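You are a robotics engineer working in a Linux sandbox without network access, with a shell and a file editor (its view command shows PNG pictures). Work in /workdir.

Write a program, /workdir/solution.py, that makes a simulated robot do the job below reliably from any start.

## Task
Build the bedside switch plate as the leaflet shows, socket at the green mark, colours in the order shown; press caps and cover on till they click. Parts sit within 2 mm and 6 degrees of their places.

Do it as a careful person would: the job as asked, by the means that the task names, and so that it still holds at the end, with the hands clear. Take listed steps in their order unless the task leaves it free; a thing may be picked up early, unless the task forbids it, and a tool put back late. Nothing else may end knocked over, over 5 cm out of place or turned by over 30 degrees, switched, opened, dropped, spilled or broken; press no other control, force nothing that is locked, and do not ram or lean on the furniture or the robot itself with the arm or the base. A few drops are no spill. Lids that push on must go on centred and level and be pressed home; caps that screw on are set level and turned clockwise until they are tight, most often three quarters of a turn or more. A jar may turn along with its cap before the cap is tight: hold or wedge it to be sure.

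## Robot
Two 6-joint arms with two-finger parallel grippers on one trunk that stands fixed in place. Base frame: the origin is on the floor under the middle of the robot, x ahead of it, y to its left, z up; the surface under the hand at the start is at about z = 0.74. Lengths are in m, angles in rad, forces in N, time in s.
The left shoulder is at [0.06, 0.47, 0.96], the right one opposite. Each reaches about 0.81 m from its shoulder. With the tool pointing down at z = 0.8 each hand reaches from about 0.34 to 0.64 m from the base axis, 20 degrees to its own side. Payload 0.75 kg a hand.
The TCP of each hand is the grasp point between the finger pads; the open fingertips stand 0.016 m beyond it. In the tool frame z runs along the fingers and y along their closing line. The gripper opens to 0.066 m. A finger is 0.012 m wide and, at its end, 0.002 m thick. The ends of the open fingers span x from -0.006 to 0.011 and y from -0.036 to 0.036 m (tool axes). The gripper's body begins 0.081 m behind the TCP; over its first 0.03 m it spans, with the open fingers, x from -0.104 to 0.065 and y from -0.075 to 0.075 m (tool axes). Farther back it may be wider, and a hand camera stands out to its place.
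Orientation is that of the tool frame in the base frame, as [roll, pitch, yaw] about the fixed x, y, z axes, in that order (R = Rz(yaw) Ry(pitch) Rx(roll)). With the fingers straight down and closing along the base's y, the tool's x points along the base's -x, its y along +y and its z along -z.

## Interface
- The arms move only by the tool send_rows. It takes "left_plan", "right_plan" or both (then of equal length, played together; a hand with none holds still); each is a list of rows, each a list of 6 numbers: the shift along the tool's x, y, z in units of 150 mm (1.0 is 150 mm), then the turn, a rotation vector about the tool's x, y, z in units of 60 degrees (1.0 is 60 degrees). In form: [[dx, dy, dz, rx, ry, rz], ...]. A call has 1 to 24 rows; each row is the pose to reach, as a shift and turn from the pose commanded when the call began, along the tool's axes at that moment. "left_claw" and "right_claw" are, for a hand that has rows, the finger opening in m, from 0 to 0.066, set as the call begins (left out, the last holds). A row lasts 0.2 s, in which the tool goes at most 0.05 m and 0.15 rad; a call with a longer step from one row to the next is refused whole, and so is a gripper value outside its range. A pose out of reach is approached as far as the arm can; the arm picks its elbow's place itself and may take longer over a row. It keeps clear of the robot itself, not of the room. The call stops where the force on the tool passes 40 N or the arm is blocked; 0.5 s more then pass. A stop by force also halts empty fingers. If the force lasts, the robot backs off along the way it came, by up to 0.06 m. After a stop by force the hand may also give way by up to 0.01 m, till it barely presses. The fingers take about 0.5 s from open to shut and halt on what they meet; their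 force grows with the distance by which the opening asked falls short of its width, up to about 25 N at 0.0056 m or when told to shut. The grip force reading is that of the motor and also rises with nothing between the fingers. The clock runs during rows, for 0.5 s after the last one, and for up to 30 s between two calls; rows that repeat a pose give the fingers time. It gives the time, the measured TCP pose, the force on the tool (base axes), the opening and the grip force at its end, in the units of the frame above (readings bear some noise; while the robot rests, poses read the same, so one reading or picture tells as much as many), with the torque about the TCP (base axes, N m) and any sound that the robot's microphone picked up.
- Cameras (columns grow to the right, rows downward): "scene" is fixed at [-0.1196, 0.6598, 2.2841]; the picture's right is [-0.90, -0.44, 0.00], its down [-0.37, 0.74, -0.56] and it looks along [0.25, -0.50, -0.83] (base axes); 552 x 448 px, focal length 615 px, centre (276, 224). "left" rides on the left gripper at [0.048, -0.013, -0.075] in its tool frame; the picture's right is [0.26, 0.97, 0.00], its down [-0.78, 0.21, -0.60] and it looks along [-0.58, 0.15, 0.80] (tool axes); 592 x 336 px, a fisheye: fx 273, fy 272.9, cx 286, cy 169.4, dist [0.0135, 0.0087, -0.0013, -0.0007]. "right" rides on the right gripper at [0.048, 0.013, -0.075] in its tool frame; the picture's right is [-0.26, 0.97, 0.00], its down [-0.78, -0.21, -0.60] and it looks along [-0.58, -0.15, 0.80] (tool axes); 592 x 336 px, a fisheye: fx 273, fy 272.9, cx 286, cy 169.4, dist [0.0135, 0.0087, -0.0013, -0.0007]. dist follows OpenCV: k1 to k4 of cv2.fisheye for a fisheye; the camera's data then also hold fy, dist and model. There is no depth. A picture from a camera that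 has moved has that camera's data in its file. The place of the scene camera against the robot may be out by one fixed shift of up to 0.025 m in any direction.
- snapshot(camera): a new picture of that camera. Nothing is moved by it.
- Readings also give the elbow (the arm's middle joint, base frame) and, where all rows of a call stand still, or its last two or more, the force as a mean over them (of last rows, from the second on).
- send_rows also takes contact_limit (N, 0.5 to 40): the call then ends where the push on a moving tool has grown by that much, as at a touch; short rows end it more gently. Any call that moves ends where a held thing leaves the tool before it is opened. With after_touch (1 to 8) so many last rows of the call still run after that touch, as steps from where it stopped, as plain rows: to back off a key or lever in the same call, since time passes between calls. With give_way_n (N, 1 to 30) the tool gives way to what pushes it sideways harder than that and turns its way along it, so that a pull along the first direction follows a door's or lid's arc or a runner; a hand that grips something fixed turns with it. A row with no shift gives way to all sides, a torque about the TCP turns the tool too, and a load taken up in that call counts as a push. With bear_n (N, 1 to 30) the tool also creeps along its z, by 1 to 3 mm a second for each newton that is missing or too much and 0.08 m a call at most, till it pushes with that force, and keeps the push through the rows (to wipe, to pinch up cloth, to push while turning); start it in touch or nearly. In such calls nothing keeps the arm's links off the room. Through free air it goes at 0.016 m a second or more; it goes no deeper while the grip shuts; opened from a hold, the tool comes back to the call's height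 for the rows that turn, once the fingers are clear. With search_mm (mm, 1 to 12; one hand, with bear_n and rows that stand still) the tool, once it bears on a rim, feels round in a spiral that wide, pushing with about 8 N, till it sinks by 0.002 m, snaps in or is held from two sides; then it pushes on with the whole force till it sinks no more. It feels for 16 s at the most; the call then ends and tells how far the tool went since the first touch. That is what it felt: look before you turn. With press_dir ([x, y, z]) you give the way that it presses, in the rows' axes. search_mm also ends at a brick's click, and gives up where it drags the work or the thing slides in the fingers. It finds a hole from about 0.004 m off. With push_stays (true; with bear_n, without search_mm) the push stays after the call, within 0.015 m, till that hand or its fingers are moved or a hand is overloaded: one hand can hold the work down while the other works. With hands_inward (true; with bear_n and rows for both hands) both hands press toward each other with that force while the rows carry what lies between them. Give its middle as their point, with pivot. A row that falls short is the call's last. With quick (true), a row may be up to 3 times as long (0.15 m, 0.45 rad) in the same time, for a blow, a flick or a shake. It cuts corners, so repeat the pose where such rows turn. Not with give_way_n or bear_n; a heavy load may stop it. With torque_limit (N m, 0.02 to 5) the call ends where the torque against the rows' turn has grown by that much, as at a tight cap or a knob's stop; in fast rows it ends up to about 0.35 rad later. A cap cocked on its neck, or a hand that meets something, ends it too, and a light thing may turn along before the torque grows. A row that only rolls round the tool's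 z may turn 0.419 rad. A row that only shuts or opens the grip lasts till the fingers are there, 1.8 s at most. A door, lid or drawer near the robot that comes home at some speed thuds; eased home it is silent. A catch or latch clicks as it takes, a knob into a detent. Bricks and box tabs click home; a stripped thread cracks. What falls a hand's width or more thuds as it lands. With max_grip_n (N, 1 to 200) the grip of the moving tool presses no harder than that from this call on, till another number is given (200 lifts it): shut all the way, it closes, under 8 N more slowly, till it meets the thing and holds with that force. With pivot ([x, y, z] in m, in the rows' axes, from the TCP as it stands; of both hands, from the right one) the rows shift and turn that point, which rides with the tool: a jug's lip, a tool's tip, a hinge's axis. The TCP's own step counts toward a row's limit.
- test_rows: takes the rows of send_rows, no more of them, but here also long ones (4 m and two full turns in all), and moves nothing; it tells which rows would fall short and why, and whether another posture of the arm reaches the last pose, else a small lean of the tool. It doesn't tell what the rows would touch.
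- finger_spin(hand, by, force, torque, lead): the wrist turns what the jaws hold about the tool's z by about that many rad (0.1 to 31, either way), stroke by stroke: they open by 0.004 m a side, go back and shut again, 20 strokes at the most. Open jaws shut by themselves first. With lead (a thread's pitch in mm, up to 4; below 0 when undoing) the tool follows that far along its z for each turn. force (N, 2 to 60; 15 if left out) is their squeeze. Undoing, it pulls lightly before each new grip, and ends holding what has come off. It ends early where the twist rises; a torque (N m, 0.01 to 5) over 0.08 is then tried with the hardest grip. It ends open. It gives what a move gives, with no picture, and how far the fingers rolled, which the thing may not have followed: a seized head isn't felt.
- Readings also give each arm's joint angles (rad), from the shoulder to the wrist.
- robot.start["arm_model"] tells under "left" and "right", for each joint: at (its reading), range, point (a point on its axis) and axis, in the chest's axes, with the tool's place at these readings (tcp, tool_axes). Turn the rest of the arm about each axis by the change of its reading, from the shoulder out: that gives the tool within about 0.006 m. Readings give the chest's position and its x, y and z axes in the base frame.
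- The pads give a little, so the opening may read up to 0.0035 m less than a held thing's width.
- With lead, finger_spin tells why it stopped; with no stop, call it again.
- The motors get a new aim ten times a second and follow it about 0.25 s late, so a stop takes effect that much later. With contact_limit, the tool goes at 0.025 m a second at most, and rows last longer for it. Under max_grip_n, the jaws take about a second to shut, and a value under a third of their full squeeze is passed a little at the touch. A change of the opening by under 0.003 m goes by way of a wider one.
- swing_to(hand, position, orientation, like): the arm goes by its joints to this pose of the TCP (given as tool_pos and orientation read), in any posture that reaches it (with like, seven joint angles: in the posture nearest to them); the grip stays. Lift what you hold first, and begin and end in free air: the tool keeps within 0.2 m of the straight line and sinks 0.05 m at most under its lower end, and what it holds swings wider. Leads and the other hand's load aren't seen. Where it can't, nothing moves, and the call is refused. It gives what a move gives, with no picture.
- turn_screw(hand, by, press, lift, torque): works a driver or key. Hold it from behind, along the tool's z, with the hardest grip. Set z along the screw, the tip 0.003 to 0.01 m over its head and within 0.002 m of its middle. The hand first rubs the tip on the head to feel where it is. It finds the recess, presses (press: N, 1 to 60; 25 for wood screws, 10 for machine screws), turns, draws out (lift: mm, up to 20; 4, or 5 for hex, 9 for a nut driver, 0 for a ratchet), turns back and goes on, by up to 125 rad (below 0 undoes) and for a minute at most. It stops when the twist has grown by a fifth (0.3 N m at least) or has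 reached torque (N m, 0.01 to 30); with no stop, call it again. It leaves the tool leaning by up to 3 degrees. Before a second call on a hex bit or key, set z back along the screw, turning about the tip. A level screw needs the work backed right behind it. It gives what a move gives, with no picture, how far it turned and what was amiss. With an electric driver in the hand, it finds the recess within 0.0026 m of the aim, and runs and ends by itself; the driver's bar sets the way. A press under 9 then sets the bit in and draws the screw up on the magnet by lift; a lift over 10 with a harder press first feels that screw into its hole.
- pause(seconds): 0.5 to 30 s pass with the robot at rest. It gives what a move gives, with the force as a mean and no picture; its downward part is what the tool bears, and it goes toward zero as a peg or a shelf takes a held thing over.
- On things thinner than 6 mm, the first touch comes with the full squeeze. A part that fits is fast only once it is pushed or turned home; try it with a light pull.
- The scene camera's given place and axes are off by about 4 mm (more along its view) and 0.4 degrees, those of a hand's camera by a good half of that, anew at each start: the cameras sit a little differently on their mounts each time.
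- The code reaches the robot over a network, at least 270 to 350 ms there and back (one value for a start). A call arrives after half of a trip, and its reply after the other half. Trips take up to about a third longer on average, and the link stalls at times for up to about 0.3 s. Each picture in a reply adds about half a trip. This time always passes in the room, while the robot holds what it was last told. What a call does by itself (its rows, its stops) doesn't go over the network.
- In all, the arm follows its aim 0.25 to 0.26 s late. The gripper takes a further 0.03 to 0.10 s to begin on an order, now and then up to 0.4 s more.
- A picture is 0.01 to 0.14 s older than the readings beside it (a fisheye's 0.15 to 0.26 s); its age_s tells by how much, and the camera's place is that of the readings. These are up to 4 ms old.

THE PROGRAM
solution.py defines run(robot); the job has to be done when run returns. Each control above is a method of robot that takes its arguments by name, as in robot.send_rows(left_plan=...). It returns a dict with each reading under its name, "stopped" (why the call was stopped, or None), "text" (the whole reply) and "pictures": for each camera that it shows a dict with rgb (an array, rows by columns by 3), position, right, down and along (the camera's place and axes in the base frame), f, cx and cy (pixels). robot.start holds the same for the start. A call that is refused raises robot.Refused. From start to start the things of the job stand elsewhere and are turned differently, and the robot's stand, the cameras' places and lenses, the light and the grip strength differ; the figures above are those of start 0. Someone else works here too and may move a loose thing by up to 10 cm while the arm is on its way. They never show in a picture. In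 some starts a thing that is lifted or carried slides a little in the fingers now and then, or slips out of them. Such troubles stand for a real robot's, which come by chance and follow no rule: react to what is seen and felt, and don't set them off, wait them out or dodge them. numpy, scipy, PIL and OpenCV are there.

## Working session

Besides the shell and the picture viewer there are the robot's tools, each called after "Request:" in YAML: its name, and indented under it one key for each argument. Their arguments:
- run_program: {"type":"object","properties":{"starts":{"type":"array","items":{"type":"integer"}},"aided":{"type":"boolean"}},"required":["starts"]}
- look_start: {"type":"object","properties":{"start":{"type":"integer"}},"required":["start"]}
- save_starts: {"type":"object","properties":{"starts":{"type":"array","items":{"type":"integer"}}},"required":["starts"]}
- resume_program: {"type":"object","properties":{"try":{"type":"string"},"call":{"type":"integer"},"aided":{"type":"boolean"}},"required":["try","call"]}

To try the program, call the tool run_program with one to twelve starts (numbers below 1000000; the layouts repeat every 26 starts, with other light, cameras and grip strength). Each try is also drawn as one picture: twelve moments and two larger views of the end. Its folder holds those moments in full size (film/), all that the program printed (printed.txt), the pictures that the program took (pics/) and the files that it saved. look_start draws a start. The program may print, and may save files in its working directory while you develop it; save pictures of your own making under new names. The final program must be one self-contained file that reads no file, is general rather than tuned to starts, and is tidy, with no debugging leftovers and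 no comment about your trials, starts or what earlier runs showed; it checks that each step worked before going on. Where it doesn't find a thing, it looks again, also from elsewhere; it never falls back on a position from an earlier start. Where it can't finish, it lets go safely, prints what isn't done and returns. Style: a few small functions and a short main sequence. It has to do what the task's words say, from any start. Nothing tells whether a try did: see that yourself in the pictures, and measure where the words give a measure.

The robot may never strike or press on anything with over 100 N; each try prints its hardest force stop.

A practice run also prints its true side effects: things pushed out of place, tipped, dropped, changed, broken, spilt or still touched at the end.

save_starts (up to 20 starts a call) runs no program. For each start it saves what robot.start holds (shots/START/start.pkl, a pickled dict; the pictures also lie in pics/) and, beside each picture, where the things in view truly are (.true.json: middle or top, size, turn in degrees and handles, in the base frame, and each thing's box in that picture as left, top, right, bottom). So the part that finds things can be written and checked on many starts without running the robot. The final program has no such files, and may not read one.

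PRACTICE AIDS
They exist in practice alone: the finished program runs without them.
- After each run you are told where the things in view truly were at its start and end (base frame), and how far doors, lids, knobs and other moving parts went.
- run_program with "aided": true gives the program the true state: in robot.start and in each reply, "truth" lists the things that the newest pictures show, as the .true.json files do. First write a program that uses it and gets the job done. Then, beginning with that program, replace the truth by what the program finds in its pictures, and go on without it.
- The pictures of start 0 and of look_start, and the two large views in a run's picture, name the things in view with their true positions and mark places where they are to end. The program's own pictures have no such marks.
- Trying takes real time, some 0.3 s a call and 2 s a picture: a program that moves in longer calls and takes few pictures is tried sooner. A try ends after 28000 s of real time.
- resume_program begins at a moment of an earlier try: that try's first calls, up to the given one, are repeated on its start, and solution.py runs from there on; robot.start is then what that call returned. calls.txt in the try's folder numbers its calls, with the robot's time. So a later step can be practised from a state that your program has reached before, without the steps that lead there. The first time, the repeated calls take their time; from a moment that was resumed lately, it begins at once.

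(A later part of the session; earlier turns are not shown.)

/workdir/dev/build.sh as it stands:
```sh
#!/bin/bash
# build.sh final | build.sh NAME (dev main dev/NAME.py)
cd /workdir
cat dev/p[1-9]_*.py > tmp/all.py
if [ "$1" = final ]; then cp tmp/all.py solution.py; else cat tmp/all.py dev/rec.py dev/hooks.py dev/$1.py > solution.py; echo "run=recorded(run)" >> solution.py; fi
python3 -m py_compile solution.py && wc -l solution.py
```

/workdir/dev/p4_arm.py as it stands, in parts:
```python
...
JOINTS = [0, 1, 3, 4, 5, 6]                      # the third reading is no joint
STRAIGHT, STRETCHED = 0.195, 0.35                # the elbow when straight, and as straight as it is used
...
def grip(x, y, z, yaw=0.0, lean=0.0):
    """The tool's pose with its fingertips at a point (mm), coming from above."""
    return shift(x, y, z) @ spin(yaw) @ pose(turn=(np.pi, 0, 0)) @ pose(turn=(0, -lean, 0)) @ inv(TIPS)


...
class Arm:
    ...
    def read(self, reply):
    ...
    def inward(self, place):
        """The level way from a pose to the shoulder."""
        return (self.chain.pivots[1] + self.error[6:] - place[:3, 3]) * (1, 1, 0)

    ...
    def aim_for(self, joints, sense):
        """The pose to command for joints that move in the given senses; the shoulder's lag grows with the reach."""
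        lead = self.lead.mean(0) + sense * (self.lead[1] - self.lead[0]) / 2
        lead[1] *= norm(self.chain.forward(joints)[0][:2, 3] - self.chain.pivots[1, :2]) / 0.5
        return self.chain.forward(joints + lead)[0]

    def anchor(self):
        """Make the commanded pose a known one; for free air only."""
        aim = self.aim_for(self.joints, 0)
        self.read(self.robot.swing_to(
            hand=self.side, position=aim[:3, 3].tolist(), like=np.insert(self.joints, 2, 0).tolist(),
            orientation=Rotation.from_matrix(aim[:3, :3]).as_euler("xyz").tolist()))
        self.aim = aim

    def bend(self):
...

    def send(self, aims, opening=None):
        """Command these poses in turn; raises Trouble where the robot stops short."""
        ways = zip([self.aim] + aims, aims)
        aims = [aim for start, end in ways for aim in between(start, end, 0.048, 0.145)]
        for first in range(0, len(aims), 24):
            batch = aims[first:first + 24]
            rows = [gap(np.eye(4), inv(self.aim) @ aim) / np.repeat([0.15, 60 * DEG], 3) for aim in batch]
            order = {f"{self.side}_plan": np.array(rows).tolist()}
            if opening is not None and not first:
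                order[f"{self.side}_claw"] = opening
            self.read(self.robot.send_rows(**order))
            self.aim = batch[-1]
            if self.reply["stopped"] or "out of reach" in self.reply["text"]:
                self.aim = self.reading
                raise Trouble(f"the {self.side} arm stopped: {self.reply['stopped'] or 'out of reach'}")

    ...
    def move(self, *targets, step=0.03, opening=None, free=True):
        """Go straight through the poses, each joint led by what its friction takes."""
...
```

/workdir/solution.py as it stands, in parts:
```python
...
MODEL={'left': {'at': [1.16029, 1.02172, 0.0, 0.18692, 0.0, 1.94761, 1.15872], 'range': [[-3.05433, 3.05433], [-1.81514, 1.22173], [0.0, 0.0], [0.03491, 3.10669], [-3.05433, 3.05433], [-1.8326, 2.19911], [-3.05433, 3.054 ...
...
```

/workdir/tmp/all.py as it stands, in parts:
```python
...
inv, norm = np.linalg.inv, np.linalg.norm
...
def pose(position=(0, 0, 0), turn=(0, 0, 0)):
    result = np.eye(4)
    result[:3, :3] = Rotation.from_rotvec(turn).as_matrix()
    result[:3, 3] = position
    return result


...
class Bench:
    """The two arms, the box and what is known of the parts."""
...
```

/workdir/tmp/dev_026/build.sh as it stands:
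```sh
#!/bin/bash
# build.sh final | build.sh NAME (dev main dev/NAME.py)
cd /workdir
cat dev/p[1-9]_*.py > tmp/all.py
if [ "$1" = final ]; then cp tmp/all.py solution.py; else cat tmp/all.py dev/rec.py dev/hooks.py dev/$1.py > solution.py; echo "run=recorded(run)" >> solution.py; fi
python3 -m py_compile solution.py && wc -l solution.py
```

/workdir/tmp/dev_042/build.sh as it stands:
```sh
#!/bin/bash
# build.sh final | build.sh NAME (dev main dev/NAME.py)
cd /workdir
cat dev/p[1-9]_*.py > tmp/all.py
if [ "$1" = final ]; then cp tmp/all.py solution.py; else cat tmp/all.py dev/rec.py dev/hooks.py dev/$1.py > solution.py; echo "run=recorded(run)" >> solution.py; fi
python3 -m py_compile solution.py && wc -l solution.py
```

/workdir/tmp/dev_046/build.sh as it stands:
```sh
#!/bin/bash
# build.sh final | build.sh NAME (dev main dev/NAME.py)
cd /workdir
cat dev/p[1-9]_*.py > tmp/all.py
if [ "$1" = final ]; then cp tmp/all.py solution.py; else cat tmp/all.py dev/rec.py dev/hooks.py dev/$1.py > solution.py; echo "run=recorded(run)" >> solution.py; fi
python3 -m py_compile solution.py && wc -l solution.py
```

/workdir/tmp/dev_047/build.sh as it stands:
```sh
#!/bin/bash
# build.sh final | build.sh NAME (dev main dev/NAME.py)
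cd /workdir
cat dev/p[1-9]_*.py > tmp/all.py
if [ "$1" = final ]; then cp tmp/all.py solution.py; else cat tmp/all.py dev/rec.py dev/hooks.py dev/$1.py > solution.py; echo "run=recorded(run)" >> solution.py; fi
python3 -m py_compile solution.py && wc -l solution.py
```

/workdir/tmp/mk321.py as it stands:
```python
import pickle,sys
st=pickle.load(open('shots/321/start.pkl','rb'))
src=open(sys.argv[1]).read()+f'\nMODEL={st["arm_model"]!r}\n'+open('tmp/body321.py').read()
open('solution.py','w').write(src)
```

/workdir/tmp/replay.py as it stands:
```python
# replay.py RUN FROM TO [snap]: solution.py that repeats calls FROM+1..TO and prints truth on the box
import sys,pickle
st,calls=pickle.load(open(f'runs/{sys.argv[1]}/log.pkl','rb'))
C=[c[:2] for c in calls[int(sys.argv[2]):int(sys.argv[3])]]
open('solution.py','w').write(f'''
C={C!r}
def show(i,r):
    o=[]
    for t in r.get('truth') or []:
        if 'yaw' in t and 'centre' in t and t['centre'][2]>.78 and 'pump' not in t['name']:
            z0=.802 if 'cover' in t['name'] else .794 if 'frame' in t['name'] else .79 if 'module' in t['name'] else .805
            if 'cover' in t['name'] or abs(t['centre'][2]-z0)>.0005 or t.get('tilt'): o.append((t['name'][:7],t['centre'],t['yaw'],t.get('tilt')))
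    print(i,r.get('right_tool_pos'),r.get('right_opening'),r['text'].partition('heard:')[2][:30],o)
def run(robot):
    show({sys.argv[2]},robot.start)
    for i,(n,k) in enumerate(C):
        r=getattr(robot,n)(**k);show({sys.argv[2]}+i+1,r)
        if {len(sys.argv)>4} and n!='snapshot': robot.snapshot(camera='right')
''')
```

```bash
cd /workdir; cp tmp/solution_047.py solution.py; cat dev/replay.py | head -50; ls runs/047_start325/pics | head -8; cat runs/047_start325/pics/$(ls runs/047_start325/pics | grep json | sed -n 10p) | head -c 700
```

```text
# usage: from replay import *; G=replay('runs/008_start0')  -> globals of the program, with VIEWS, LOGL
import os; os.environ['OMP_NUM_THREADS']='1'; os.environ['OPENBLAS_NUM_THREADS']='1'
import pickle,glob,cv2,numpy as np,sys,json
from scipy.spatial.transform import Rotation
os.system('rm -f /workdir/tmp/a.png')
class End(BaseException): pass
class Offline:
    offline=True
    class Refused(Exception): pass
    def __init__(s,d,fake,upto):
        s.start,s.log=pickle.load(open(d+'/log.pkl','rb')); s.d=d; s.i=0; s.fake=fake; s.last=dict(s.start); s.pics=dict(s.start['pictures']); s.aim={}
        s.files=sorted((f for f in glob.glob(d+'/pics/*.png') if '/000_' not in f),key=lambda f:int(f.split('/')[-1].split('_')[0]))
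        if upto: s.log=s.log[:upto]
    def sync(s):
        while s.i<len(s.log) and s.log[s.i][0]!='snapshot': s.last=dict(s.log[s.i][2]); s.i+=1
        return s.last
    def __getattr__(s,name):
        def call(**kw):
            for sd in ('left','right'):
                if kw.get('hand')==sd and name=='swing_to': s.aim[sd]=(np.array(kw['position']),Rotation.from_euler('xyz',kw['orientation']))
                if sd+'_plan' in kw:
                    p,R=s.aim[sd]; r=np.array(kw[sd+'_plan'][-1]); s.aim[sd]=(p+R.apply(r[:3]*.15),R*Rotation.from_rotvec(r[3:]*np.pi/3))
            if s.i<len(s.log) and s.log[s.i][0]==name:
                r=s.log[s.i][2]; s.i+=1
                for c,p in r['pictures'].items(): p['rgb']=cv2.imread(s.files.pop(0))[:,:,::-1].copy()
                if name!='snapshot': s.last=dict(r)
                return r
            if s.i<len(s.log) and name!='snapshot': return dict(s.last,stopped=None)
            if not s.fake: raise End(f'end at {s.i}/{len(s.log)}')
            s.log=[]
            if name=='snapshot':
                c=kw['camera']; p=dict(s.pics[c]); R=Rotation.from_euler('xyz',s.last[c+'_orientation'])*Rotation.from_euler('xyz',s.start[c+'_orientation']).inv()
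                p['position']=R.apply(np.subtract(p['position'],s.start[c+'_tool_pos']))+s.last[c+'_tool_pos']
                for k in ('right','down','along'): p[k]=R.apply(p[k])
                return {'pictures':{c:p},'text':''}
            for sd,(p,R) in s.aim.items(): s.last[sd+'_tool_pos']=p; s.last[sd+'_orientation']=R.as_euler('xyz')
            return dict(s.last)
        return call
def load(src='solution.py'):
    G={'__name__':'__main__'}; exec(compile(open(src).read(),src,'exec'),G); exec(open('dev/dbg.py').read(),G); return G
def replay(d,fake=False,upto=None,src='solution.py',G=None):
    G=G or load(src)
    try: G['run'](Offline(d,fake,upto))
    except End as e: print(d,e)
    return G
def show(G,views,nc=3,sc=1.0,crop=None,fn='/workdir/tmp/a.png',sel=slice(-3,None),gamma=.7):
    ims=[]
    for v in views:
        fits=getattr(v,'fits',[])[sel]
        groups=[([(sh,v.camera@np.linalg.inv(f[2])@p) for sh,p in f[0]],[(sh,v.camera@np.linalg.inv(f[2])@p) for sh,p in f[1]]) for f in fits]
000_left.json
000_left.png
000_right.json
000_right.png
000_scene.json
000_scene.png
006_right.json
006_right.png
{"position": [0.3701, 0.0937, 0.9392], "right": [0.855, 0.5184, -0.0099], "down": [0.37, -0.5967, 0.7121], "along": [0.3633, -0.6125, -0.702], "f": 273.0, "cx": 286.0, "cy": 169.4, "fy": 272.9, "dist": [0.0135, 0.0087, -0.0013, -0.0007], "model": "fisheye", "age_s": 0.189}
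```

```bash
cd /workdir; python3 - <<'E'
import re
f='dev/p4_arm.py';s=open(f).read()
a=s.index('    def bend(self):');b=s.index('    def send(self, aims')
s=s[:a]+'''    def bend(self):
        """Fold a straight elbow: with the shoulder at its lower end, it can only fold the right way."""
        if self.joints[2] < STRAIGHT + 0.05:
            low = self.chain.limits[1, 1]
            way = [*np.linspace(self.joints[1:3], (low, STRAIGHT), 8), (low, STRETCHED), (low - 0.2, 0.7)]
            aims = [self.aim_for(self.joints + (0, down, fold, 0, -down - fold, 0), 0)
                    for down, fold in way - self.joints[1:3]]
            self.send(aims + aims[-1:])

'''+s[b:]
open(f,'w').write(s)
E
dev/build.sh final; cat > tmp/body321.py <<'E'
def run(robot):
    robot.start.setdefault("arm_model", MODEL)
    b=Bench(robot); a=b.left
    def J(): return np.array(a.reply['left_joint angles'])[JOINTS]
    def show(t): print(t, J()[1:3].round(3), a.reply['left_tool_pos'][2], a.reply['stopped'] or '', 'OOR'*('out of reach' in a.reply['text']),round(norm(a.reply['left_contact_force'])),end=' | ')
    def q(s,e,y): return np.array([y,s,e,0,3.156-s-e,y])
    a.anchor(); show('start'); a.bend(); show('bent'); print()
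    for s,e,y in ((1.02,.2,1.16),(1.02,.24,1.16),(1.02,.28,1.16),(1.02,.33,1.16),(1.02,.37,1.16),(.88,.25,1.126),(.88,.3,1.126),(1.02,.3,1.02),(1.02,.22,1.02)):
        for st in range(2):
          try:
            t=a.aim_for(q(s+.1,.195,y),0);t=pose(-.002*a.inward(t))@t
            a.send([t]*6 if st==0 else [a.aim_for(q(s+.05,.195,y),0)]+[a.aim_for(q(s-(e-.195)/2,e,y),0)]*2)
          except Trouble as t: a.anchor()
        try:
            a.anchor(); show('anch'); a.bend(); show('bent')
        except Trouble as t: show(str(t)[:40])
        print()
    a.move(grip(280, 180, 960, np.pi), step=0.04); show('moved')
E
python3 tmp/mk321.py tmp/all.py
```

```text
1371 solution.py
```

Request:
resume_program:
  try: "047_start321"
  call: 1

```text
start 321: the program ran to its end; ended at 58 s after 32 calls; force stops 0; side effects: none; picture: runs/053_start321/film.png
truly, at the start (base frame, m): grid frame middle [0.302, -0.027, 0.754], turned -83.0 degrees; wide socket module middle [0.627, -0.011, 0.757], turned -116.0 degrees; pilot lamp module middle [0.547, -0.009, 0.757], turned -83.0 degrees; switch module middle [0.424, -0.003, 0.757], turned -85.0 degrees; switch module middle [0.424, 0.076, 0.757], turned -66.0 degrees; switch module middle [0.432, 0.168, 0.757], turned -121.0 degrees; switch module middle [0.311, 0.147, 0.757], turned -74.0 degrees; switch module middle [0.63, 0.14, 0.757], turned -102.0 degrees; socket face middle [0.515, -0.473, 0.746], turned -67.0 degrees; orange lens middle [0.405, -0.465, 0.746], turned -79.0 degrees; red rocker middle [0.449, -0.562, 0.746], turned -76.0 degrees; black rocker middle [0.542, -0.409, 0.746], turned -95.0 degrees; white rocker middle [0.27, -0.496, 0.746], turned -92.0 degrees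; blue rocker middle [0.382, -0.529, 0.746], turned -120.0 degrees; black rocker middle [0.437, -0.361, 0.746], turned -103.0 degrees; cover plate middle [0.308, -0.321, 0.757], turned -88.0 degrees
truly, at the end (base frame, m): grid frame middle [0.302, -0.027, 0.754], turned -83.0 degrees; wide socket module middle [0.627, -0.011, 0.757], turned -116.0 degrees; pilot lamp module middle [0.547, -0.009, 0.757], turned -83.0 degrees; switch module middle [0.424, -0.003, 0.757], turned -85.0 degrees; switch module middle [0.424, 0.076, 0.757], turned -66.0 degrees; switch module middle [0.432, 0.168, 0.757], turned -121.0 degrees; switch module middle [0.311, 0.147, 0.757], turned -74.0 degrees; switch module middle [0.63, 0.14, 0.757], turned -102.0 degrees; socket face middle [0.515, -0.473, 0.746], turned -67.0 degrees; orange lens middle [0.405, -0.465, 0.746], turned -79.0 degrees; red rocker middle [0.449, -0.562, 0.746], turned -76.0 degrees; black rocker middle [0.542, -0.409, 0.746], turned -95.0 degrees; white rocker middle [0.27, -0.496, 0.746], turned -92.0 degrees; blue rocker middle [0.382, -0.529, 0.746], turned -120.0 degrees; black rocker middle [0.437, -0.361, 0.746], turned -103.0 degrees; cover plate middle [0.308, -0.321, 0.757], turned -88.0 degrees
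start [1.121 0.159] 0.9239   9 | bent [1.04  0.702] 0.8101   32 | 
anch [1.037 0.237] 0.9491   8 | bent [1.047 0.695] 0.8082   33 | 
anch [1.    0.298] 0.9535   7 | bent [1.    0.298] 0.9535   7 | 
anch [1.03  0.237] 0.9536   5 | bent [1.04  0.703] 0.8099   32 | 
anch [0.942 0.393] 0.9589   19 | bent [0.942 0.393] 0.9589   19 | 
anch [0.935 0.403] 0.9597   17 | bent [0.935 0.403] 0.9597   17 | 
anch [0.831 0.351] 1.033   20 | bent [0.831 0.351] 1.033   20 | 
anch [0.843 0.346] 1.0275   15 | bent [0.843 0.346] 1.0275   15 | 
anch [0.962 0.354] 0.9589   8 | bent [0.962 0.354] 0.9589   8 | 
anch [1.014 0.264] 0.9547   10 | bent [1.014 0.264] 0.9547   10 | 
moved [0.063 1.777] 0.9765   15 |
```

```bash
cd /workdir; cp tmp/solution_047.py solution.py
```

```text
(no output)
```

```bash
cd /workdir; sed -i 's/(low, STRETCHED), (low - 0.2, 0.7)\]/(low, STRAIGHT + 0.08), (low - 0.1, 0.45)]/' dev/p4_arm.py; dev/build.sh final; cat > tmp/body321.py <<'E'
def run(robot):
    robot.start.setdefault("arm_model", MODEL)
    b=Bench(robot); a=b.left
    def J(): return np.array(a.reply['left_joint angles'])[JOINTS]
    def show(t): print(t, J()[1:3].round(3), a.reply['left_tool_pos'][2], a.reply['stopped'] or '', 'OOR'*('out of reach' in a.reply['text']),a.reply['left_contact_force'],end=' | ')
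    show('first'); a.anchor(); show('start'); a.bend(); show('bent'); print()
    a.move(grip(280, 180, 960, np.pi), step=0.04); show('moved')
E
python3 tmp/mk321.py tmp/all.py; head -4 runs/040_start243/calls.txt runs/039_start243/calls.txt
```

```text
1371 solution.py
==> runs/040_start243/calls.txt <==
1 0.9 s send_rows
2 2.4 s send_rows
3 3.7 s send_rows
4 5.0 s send_rows

==> runs/039_start243/calls.txt <==
1 2.7 s swing_to
```

Request:
resume_program:
  try: "047_start321"
  call: 1

```text
start 321: the program crashed; ended at 9 s after 3 calls; force stops 0; side effects: none; picture: runs/054_start321/film.png
truly, at the start (base frame, m): grid frame middle [0.302, -0.027, 0.754], turned -83.0 degrees; wide socket module middle [0.627, -0.011, 0.757], turned -116.0 degrees; pilot lamp module middle [0.547, -0.009, 0.757], turned -83.0 degrees; switch module middle [0.424, -0.003, 0.757], turned -85.0 degrees; switch module middle [0.424, 0.076, 0.757], turned -66.0 degrees; switch module middle [0.432, 0.168, 0.757], turned -121.0 degrees; switch module middle [0.311, 0.147, 0.757], turned -74.0 degrees; switch module middle [0.63, 0.14, 0.757], turned -102.0 degrees; socket face middle [0.515, -0.473, 0.746], turned -67.0 degrees; orange lens middle [0.405, -0.465, 0.746], turned -79.0 degrees; red rocker middle [0.449, -0.562, 0.746], turned -76.0 degrees; black rocker middle [0.542, -0.409, 0.746], turned -95.0 degrees; white rocker middle [0.27, -0.496, 0.746], turned -92.0 degrees; blue rocker middle [0.382, -0.529, 0.746], turned -120.0 degrees; black rocker middle [0.437, -0.361, 0.746], turned -103.0 degrees; cover plate middle [0.308, -0.321, 0.757], turned -88.0 degrees
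truly, at the end (base frame, m): grid frame middle [0.302, -0.027, 0.754], turned -83.0 degrees; wide socket module middle [0.627, -0.011, 0.757], turned -116.0 degrees; pilot lamp module middle [0.547, -0.009, 0.757], turned -83.0 degrees; switch module middle [0.424, -0.003, 0.757], turned -85.0 degrees; switch module middle [0.424, 0.076, 0.757], turned -66.0 degrees; switch module middle [0.432, 0.168, 0.757], turned -121.0 degrees; switch module middle [0.311, 0.147, 0.757], turned -74.0 degrees; switch module middle [0.63, 0.14, 0.757], turned -102.0 degrees; socket face middle [0.515, -0.473, 0.746], turned -67.0 degrees; orange lens middle [0.405, -0.465, 0.746], turned -79.0 degrees; red rocker middle [0.449, -0.562, 0.746], turned -76.0 degrees; black rocker middle [0.542, -0.409, 0.746], turned -95.0 degrees; white rocker middle [0.27, -0.496, 0.746], turned -92.0 degrees; blue rocker middle [0.382, -0.529, 0.746], turned -120.0 degrees; black rocker middle [0.437, -0.361, 0.746], turned -103.0 degrees; cover plate middle [0.308, -0.321, 0.757], turned -88.0 degrees
first [1.11  0.136] 0.9367   [2.6, -3.6, 4.5] | start [1.119 0.162] 0.9239   [-1.6, 4.1, -6.9] | bent [1.243 0.159] 0.8507   [1.0, -3.5, 5.4] | 
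Traceback (most recent call last):
  File "solution.py", line 1380, in run
    a.move(grip(280, 180, 960, np.pi), step=0.04); show('moved')
    ~~~~~~^^^^^^^^^^^^^^^^^^^^^^^^^^^^^^^^^^^^^^^
  File "solution.py", line 680, in move
    self.send(aims + aims[-1:], None if opening is None else opening * MM)
    ~~~~~~~~~^^^^^^^^^^^^^^^^^^^^^^^^^^^^^^^^^^^^^^^^^^^^^^^^^^^^^^^^^^^^^
  File "solution.py", line 660, in send
    raise Trouble(f"the {self.side} arm stopped: {self.reply['stopped'] or 'out of reach'}")
<run_path>.Trouble: the left arm stopped: stopped in row 12 (left hand): the arm was blocked; the commanded pose is now the measured one
```

Request:
resume_program:
  try: "037_start243"
  call: 1

```text
start 243: the program ran to its end; ended at 9 s after 3 calls; force stops 0; side effects: none; picture: runs/055_start243/film.png
truly, at the start (base frame, m): grid frame middle [0.302, -0.027, 0.754], turned -83.0 degrees; wide socket module middle [0.627, -0.011, 0.757], turned -116.0 degrees; pilot lamp module middle [0.547, -0.009, 0.757], turned -83.0 degrees; switch module middle [0.424, -0.003, 0.757], turned -85.0 degrees; switch module middle [0.424, 0.076, 0.757], turned -66.0 degrees; switch module middle [0.432, 0.168, 0.757], turned -121.0 degrees; switch module middle [0.311, 0.147, 0.757], turned -74.0 degrees; switch module middle [0.63, 0.14, 0.757], turned -102.0 degrees; socket face middle [0.515, -0.473, 0.746], turned -67.0 degrees; orange lens middle [0.405, -0.465, 0.746], turned -79.0 degrees; red rocker middle [0.449, -0.562, 0.746], turned -76.0 degrees; black rocker middle [0.542, -0.409, 0.746], turned -95.0 degrees; white rocker middle [0.27, -0.496, 0.746], turned -92.0 degrees; blue rocker middle [0.382, -0.529, 0.746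], turned -120.0 degrees; black rocker middle [0.437, -0.361, 0.746], turned -103.0 degrees; cover plate middle [0.308, -0.321, 0.757], turned -88.0 degrees
truly, at the end (base frame, m): grid frame middle [0.302, -0.027, 0.754], turned -83.0 degrees; wide socket module middle [0.627, -0.011, 0.757], turned -116.0 degrees; pilot lamp module middle [0.547, -0.009, 0.757], turned -83.0 degrees; switch module middle [0.424, -0.003, 0.757], turned -85.0 degrees; switch module middle [0.424, 0.076, 0.757], turned -66.0 degrees; switch module middle [0.432, 0.168, 0.757], turned -121.0 degrees; switch module middle [0.311, 0.147, 0.757], turned -74.0 degrees; switch module middle [0.63, 0.14, 0.757], turned -102.0 degrees; socket face middle [0.515, -0.473, 0.746], turned -67.0 degrees; orange lens middle [0.405, -0.465, 0.746], turned -79.0 degrees; red rocker middle [0.449, -0.562, 0.746], turned -76.0 degrees; black rocker middle [0.542, -0.409, 0.746], turned -95.0 degrees; white rocker middle [0.27, -0.496, 0.746], turned -92.0 degrees; blue rocker middle [0.382, -0.529, 0.746], turned -120.0 degrees; black rocker middle [0.437, -0.361, 0.746], turned -103.0 degrees; cover plate middle [0.308, -0.321, 0.757], turned -88.0 degrees
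first [1.077 0.035] 0.9827   [7.0, -16.9, 10.4] | start [1.077 0.072] 0.9735   [-0.4, 0.9, -5.4] | bent [1.145 0.443] 0.8248   [12.0, -28.0, -3.3] | 
moved [0.056 1.785] 0.9765   [7.3, -13.1, 0.3] |
```

Request:
resume_program:
  try: "037_start243"
  call: 3

```text
start 243: the program ran to its end; ended at 14 s after 3 calls; force stops 0; side effects: none; picture: runs/056_start243/film.png
truly, at the start (base frame, m): grid frame middle [0.302, -0.027, 0.754], turned -83.0 degrees; wide socket module middle [0.627, -0.011, 0.757], turned -116.0 degrees; pilot lamp module middle [0.547, -0.009, 0.757], turned -83.0 degrees; switch module middle [0.424, -0.003, 0.757], turned -85.0 degrees; switch module middle [0.424, 0.076, 0.757], turned -66.0 degrees; switch module middle [0.432, 0.168, 0.757], turned -121.0 degrees; switch module middle [0.311, 0.147, 0.757], turned -74.0 degrees; switch module middle [0.63, 0.14, 0.757], turned -102.0 degrees; socket face middle [0.515, -0.473, 0.746], turned -67.0 degrees; orange lens middle [0.405, -0.465, 0.746], turned -79.0 degrees; red rocker middle [0.449, -0.562, 0.746], turned -76.0 degrees; black rocker middle [0.542, -0.409, 0.746], turned -95.0 degrees; white rocker middle [0.27, -0.496, 0.746], turned -92.0 degrees; blue rocker middle [0.382, -0.529, 0.746], turned -120.0 degrees; black rocker middle [0.437, -0.361, 0.746], turned -103.0 degrees; cover plate middle [0.308, -0.321, 0.757], turned -88.0 degrees
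truly, at the end (base frame, m): grid frame middle [0.302, -0.027, 0.754], turned -83.0 degrees; wide socket module middle [0.627, -0.011, 0.757], turned -116.0 degrees; pilot lamp module middle [0.547, -0.009, 0.757], turned -83.0 degrees; switch module middle [0.424, -0.003, 0.757], turned -85.0 degrees; switch module middle [0.424, 0.076, 0.757], turned -66.0 degrees; switch module middle [0.432, 0.168, 0.757], turned -121.0 degrees; switch module middle [0.311, 0.147, 0.757], turned -74.0 degrees; switch module middle [0.63, 0.14, 0.757], turned -102.0 degrees; socket face middle [0.515, -0.473, 0.746], turned -67.0 degrees; orange lens middle [0.405, -0.465, 0.746], turned -79.0 degrees; red rocker middle [0.449, -0.562, 0.746], turned -76.0 degrees; black rocker middle [0.542, -0.409, 0.746], turned -95.0 degrees; white rocker middle [0.27, -0.496, 0.746], turned -92.0 degrees; blue rocker middle [0.382, -0.529, 0.746], turned -120.0 degrees; black rocker middle [0.437, -0.361, 0.746], turned -103.0 degrees; cover plate middle [0.308, -0.321, 0.757], turned -88.0 degrees
first [1.077 0.031] 0.9837 stopped in row 9 (left hand): the arm was blocked; the commanded pose is now the measured one  [-0.7, 1.4, -1.0] | start [1.037 0.075] 0.9945   [3.9, -10.3, 9.2] | bent [1.143 0.45 ] 0.8236   [12.6, -29.3, -2.5] | 
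moved [0.056 1.78 ] 0.9772   [7.6, -11.4, -0.5] |
```

```bash
cd /workdir; cp tmp/solution_047.py solution.py
```

```text
(no output)
```

```bash
cd /workdir; cp tmp/dev_047/p[1-6]_*.py dev/; dev/build.sh final; cmp solution.py tmp/solution_047.py && cmp solution.py runs/047_start314/solution.py && echo identical; grep -c -E 'pickle|open\(|truth' solution.py; grep -n 'print(' solution.py | cut -c1-120; python3 - <<'E'
import glob,cv2,numpy as np
ims=[]
for d in sorted(glob.glob('runs/047_*')):
    im=cv2.imread(sorted(glob.glob(d+'/film/*s.png'))[-1])[:,73:567]
    im=(255*(cv2.resize(im,(395,320),interpolation=cv2.INTER_AREA)/255.)**.7).astype(np.uint8);cv2.putText(im,d[-3:],(3,15),0,.5,(0,255,255),1);ims.append(im)
cv2.imwrite('tmp/ends.png',np.vstack([np.hstack(ims[i:i+4]) for i in (0,4,8)]))
E
```

```text
1362 solution.py
identical
0
1341:    print(f"Not fitted: {', '.join(part.name for part in bench.parts if not part.seated)} ({trouble}).")
1343:        print("A cap that was fitted has come loose again.")
1360:        print(f"The hands are not clear ({trouble}).")
```

View /workdir/tmp/ends.png

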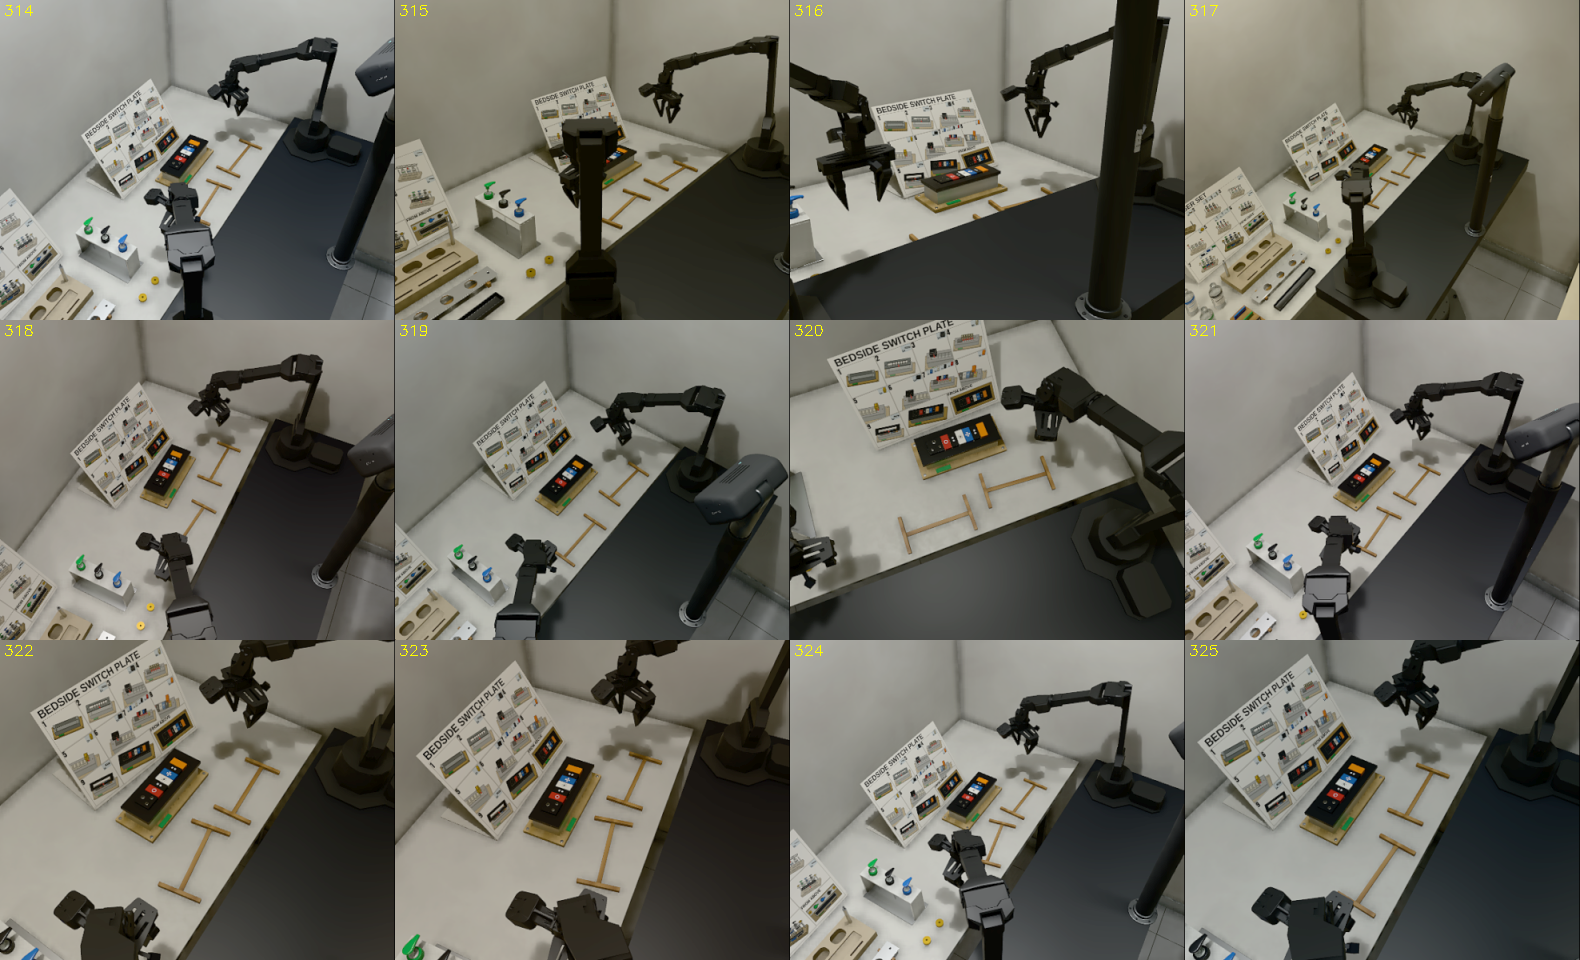

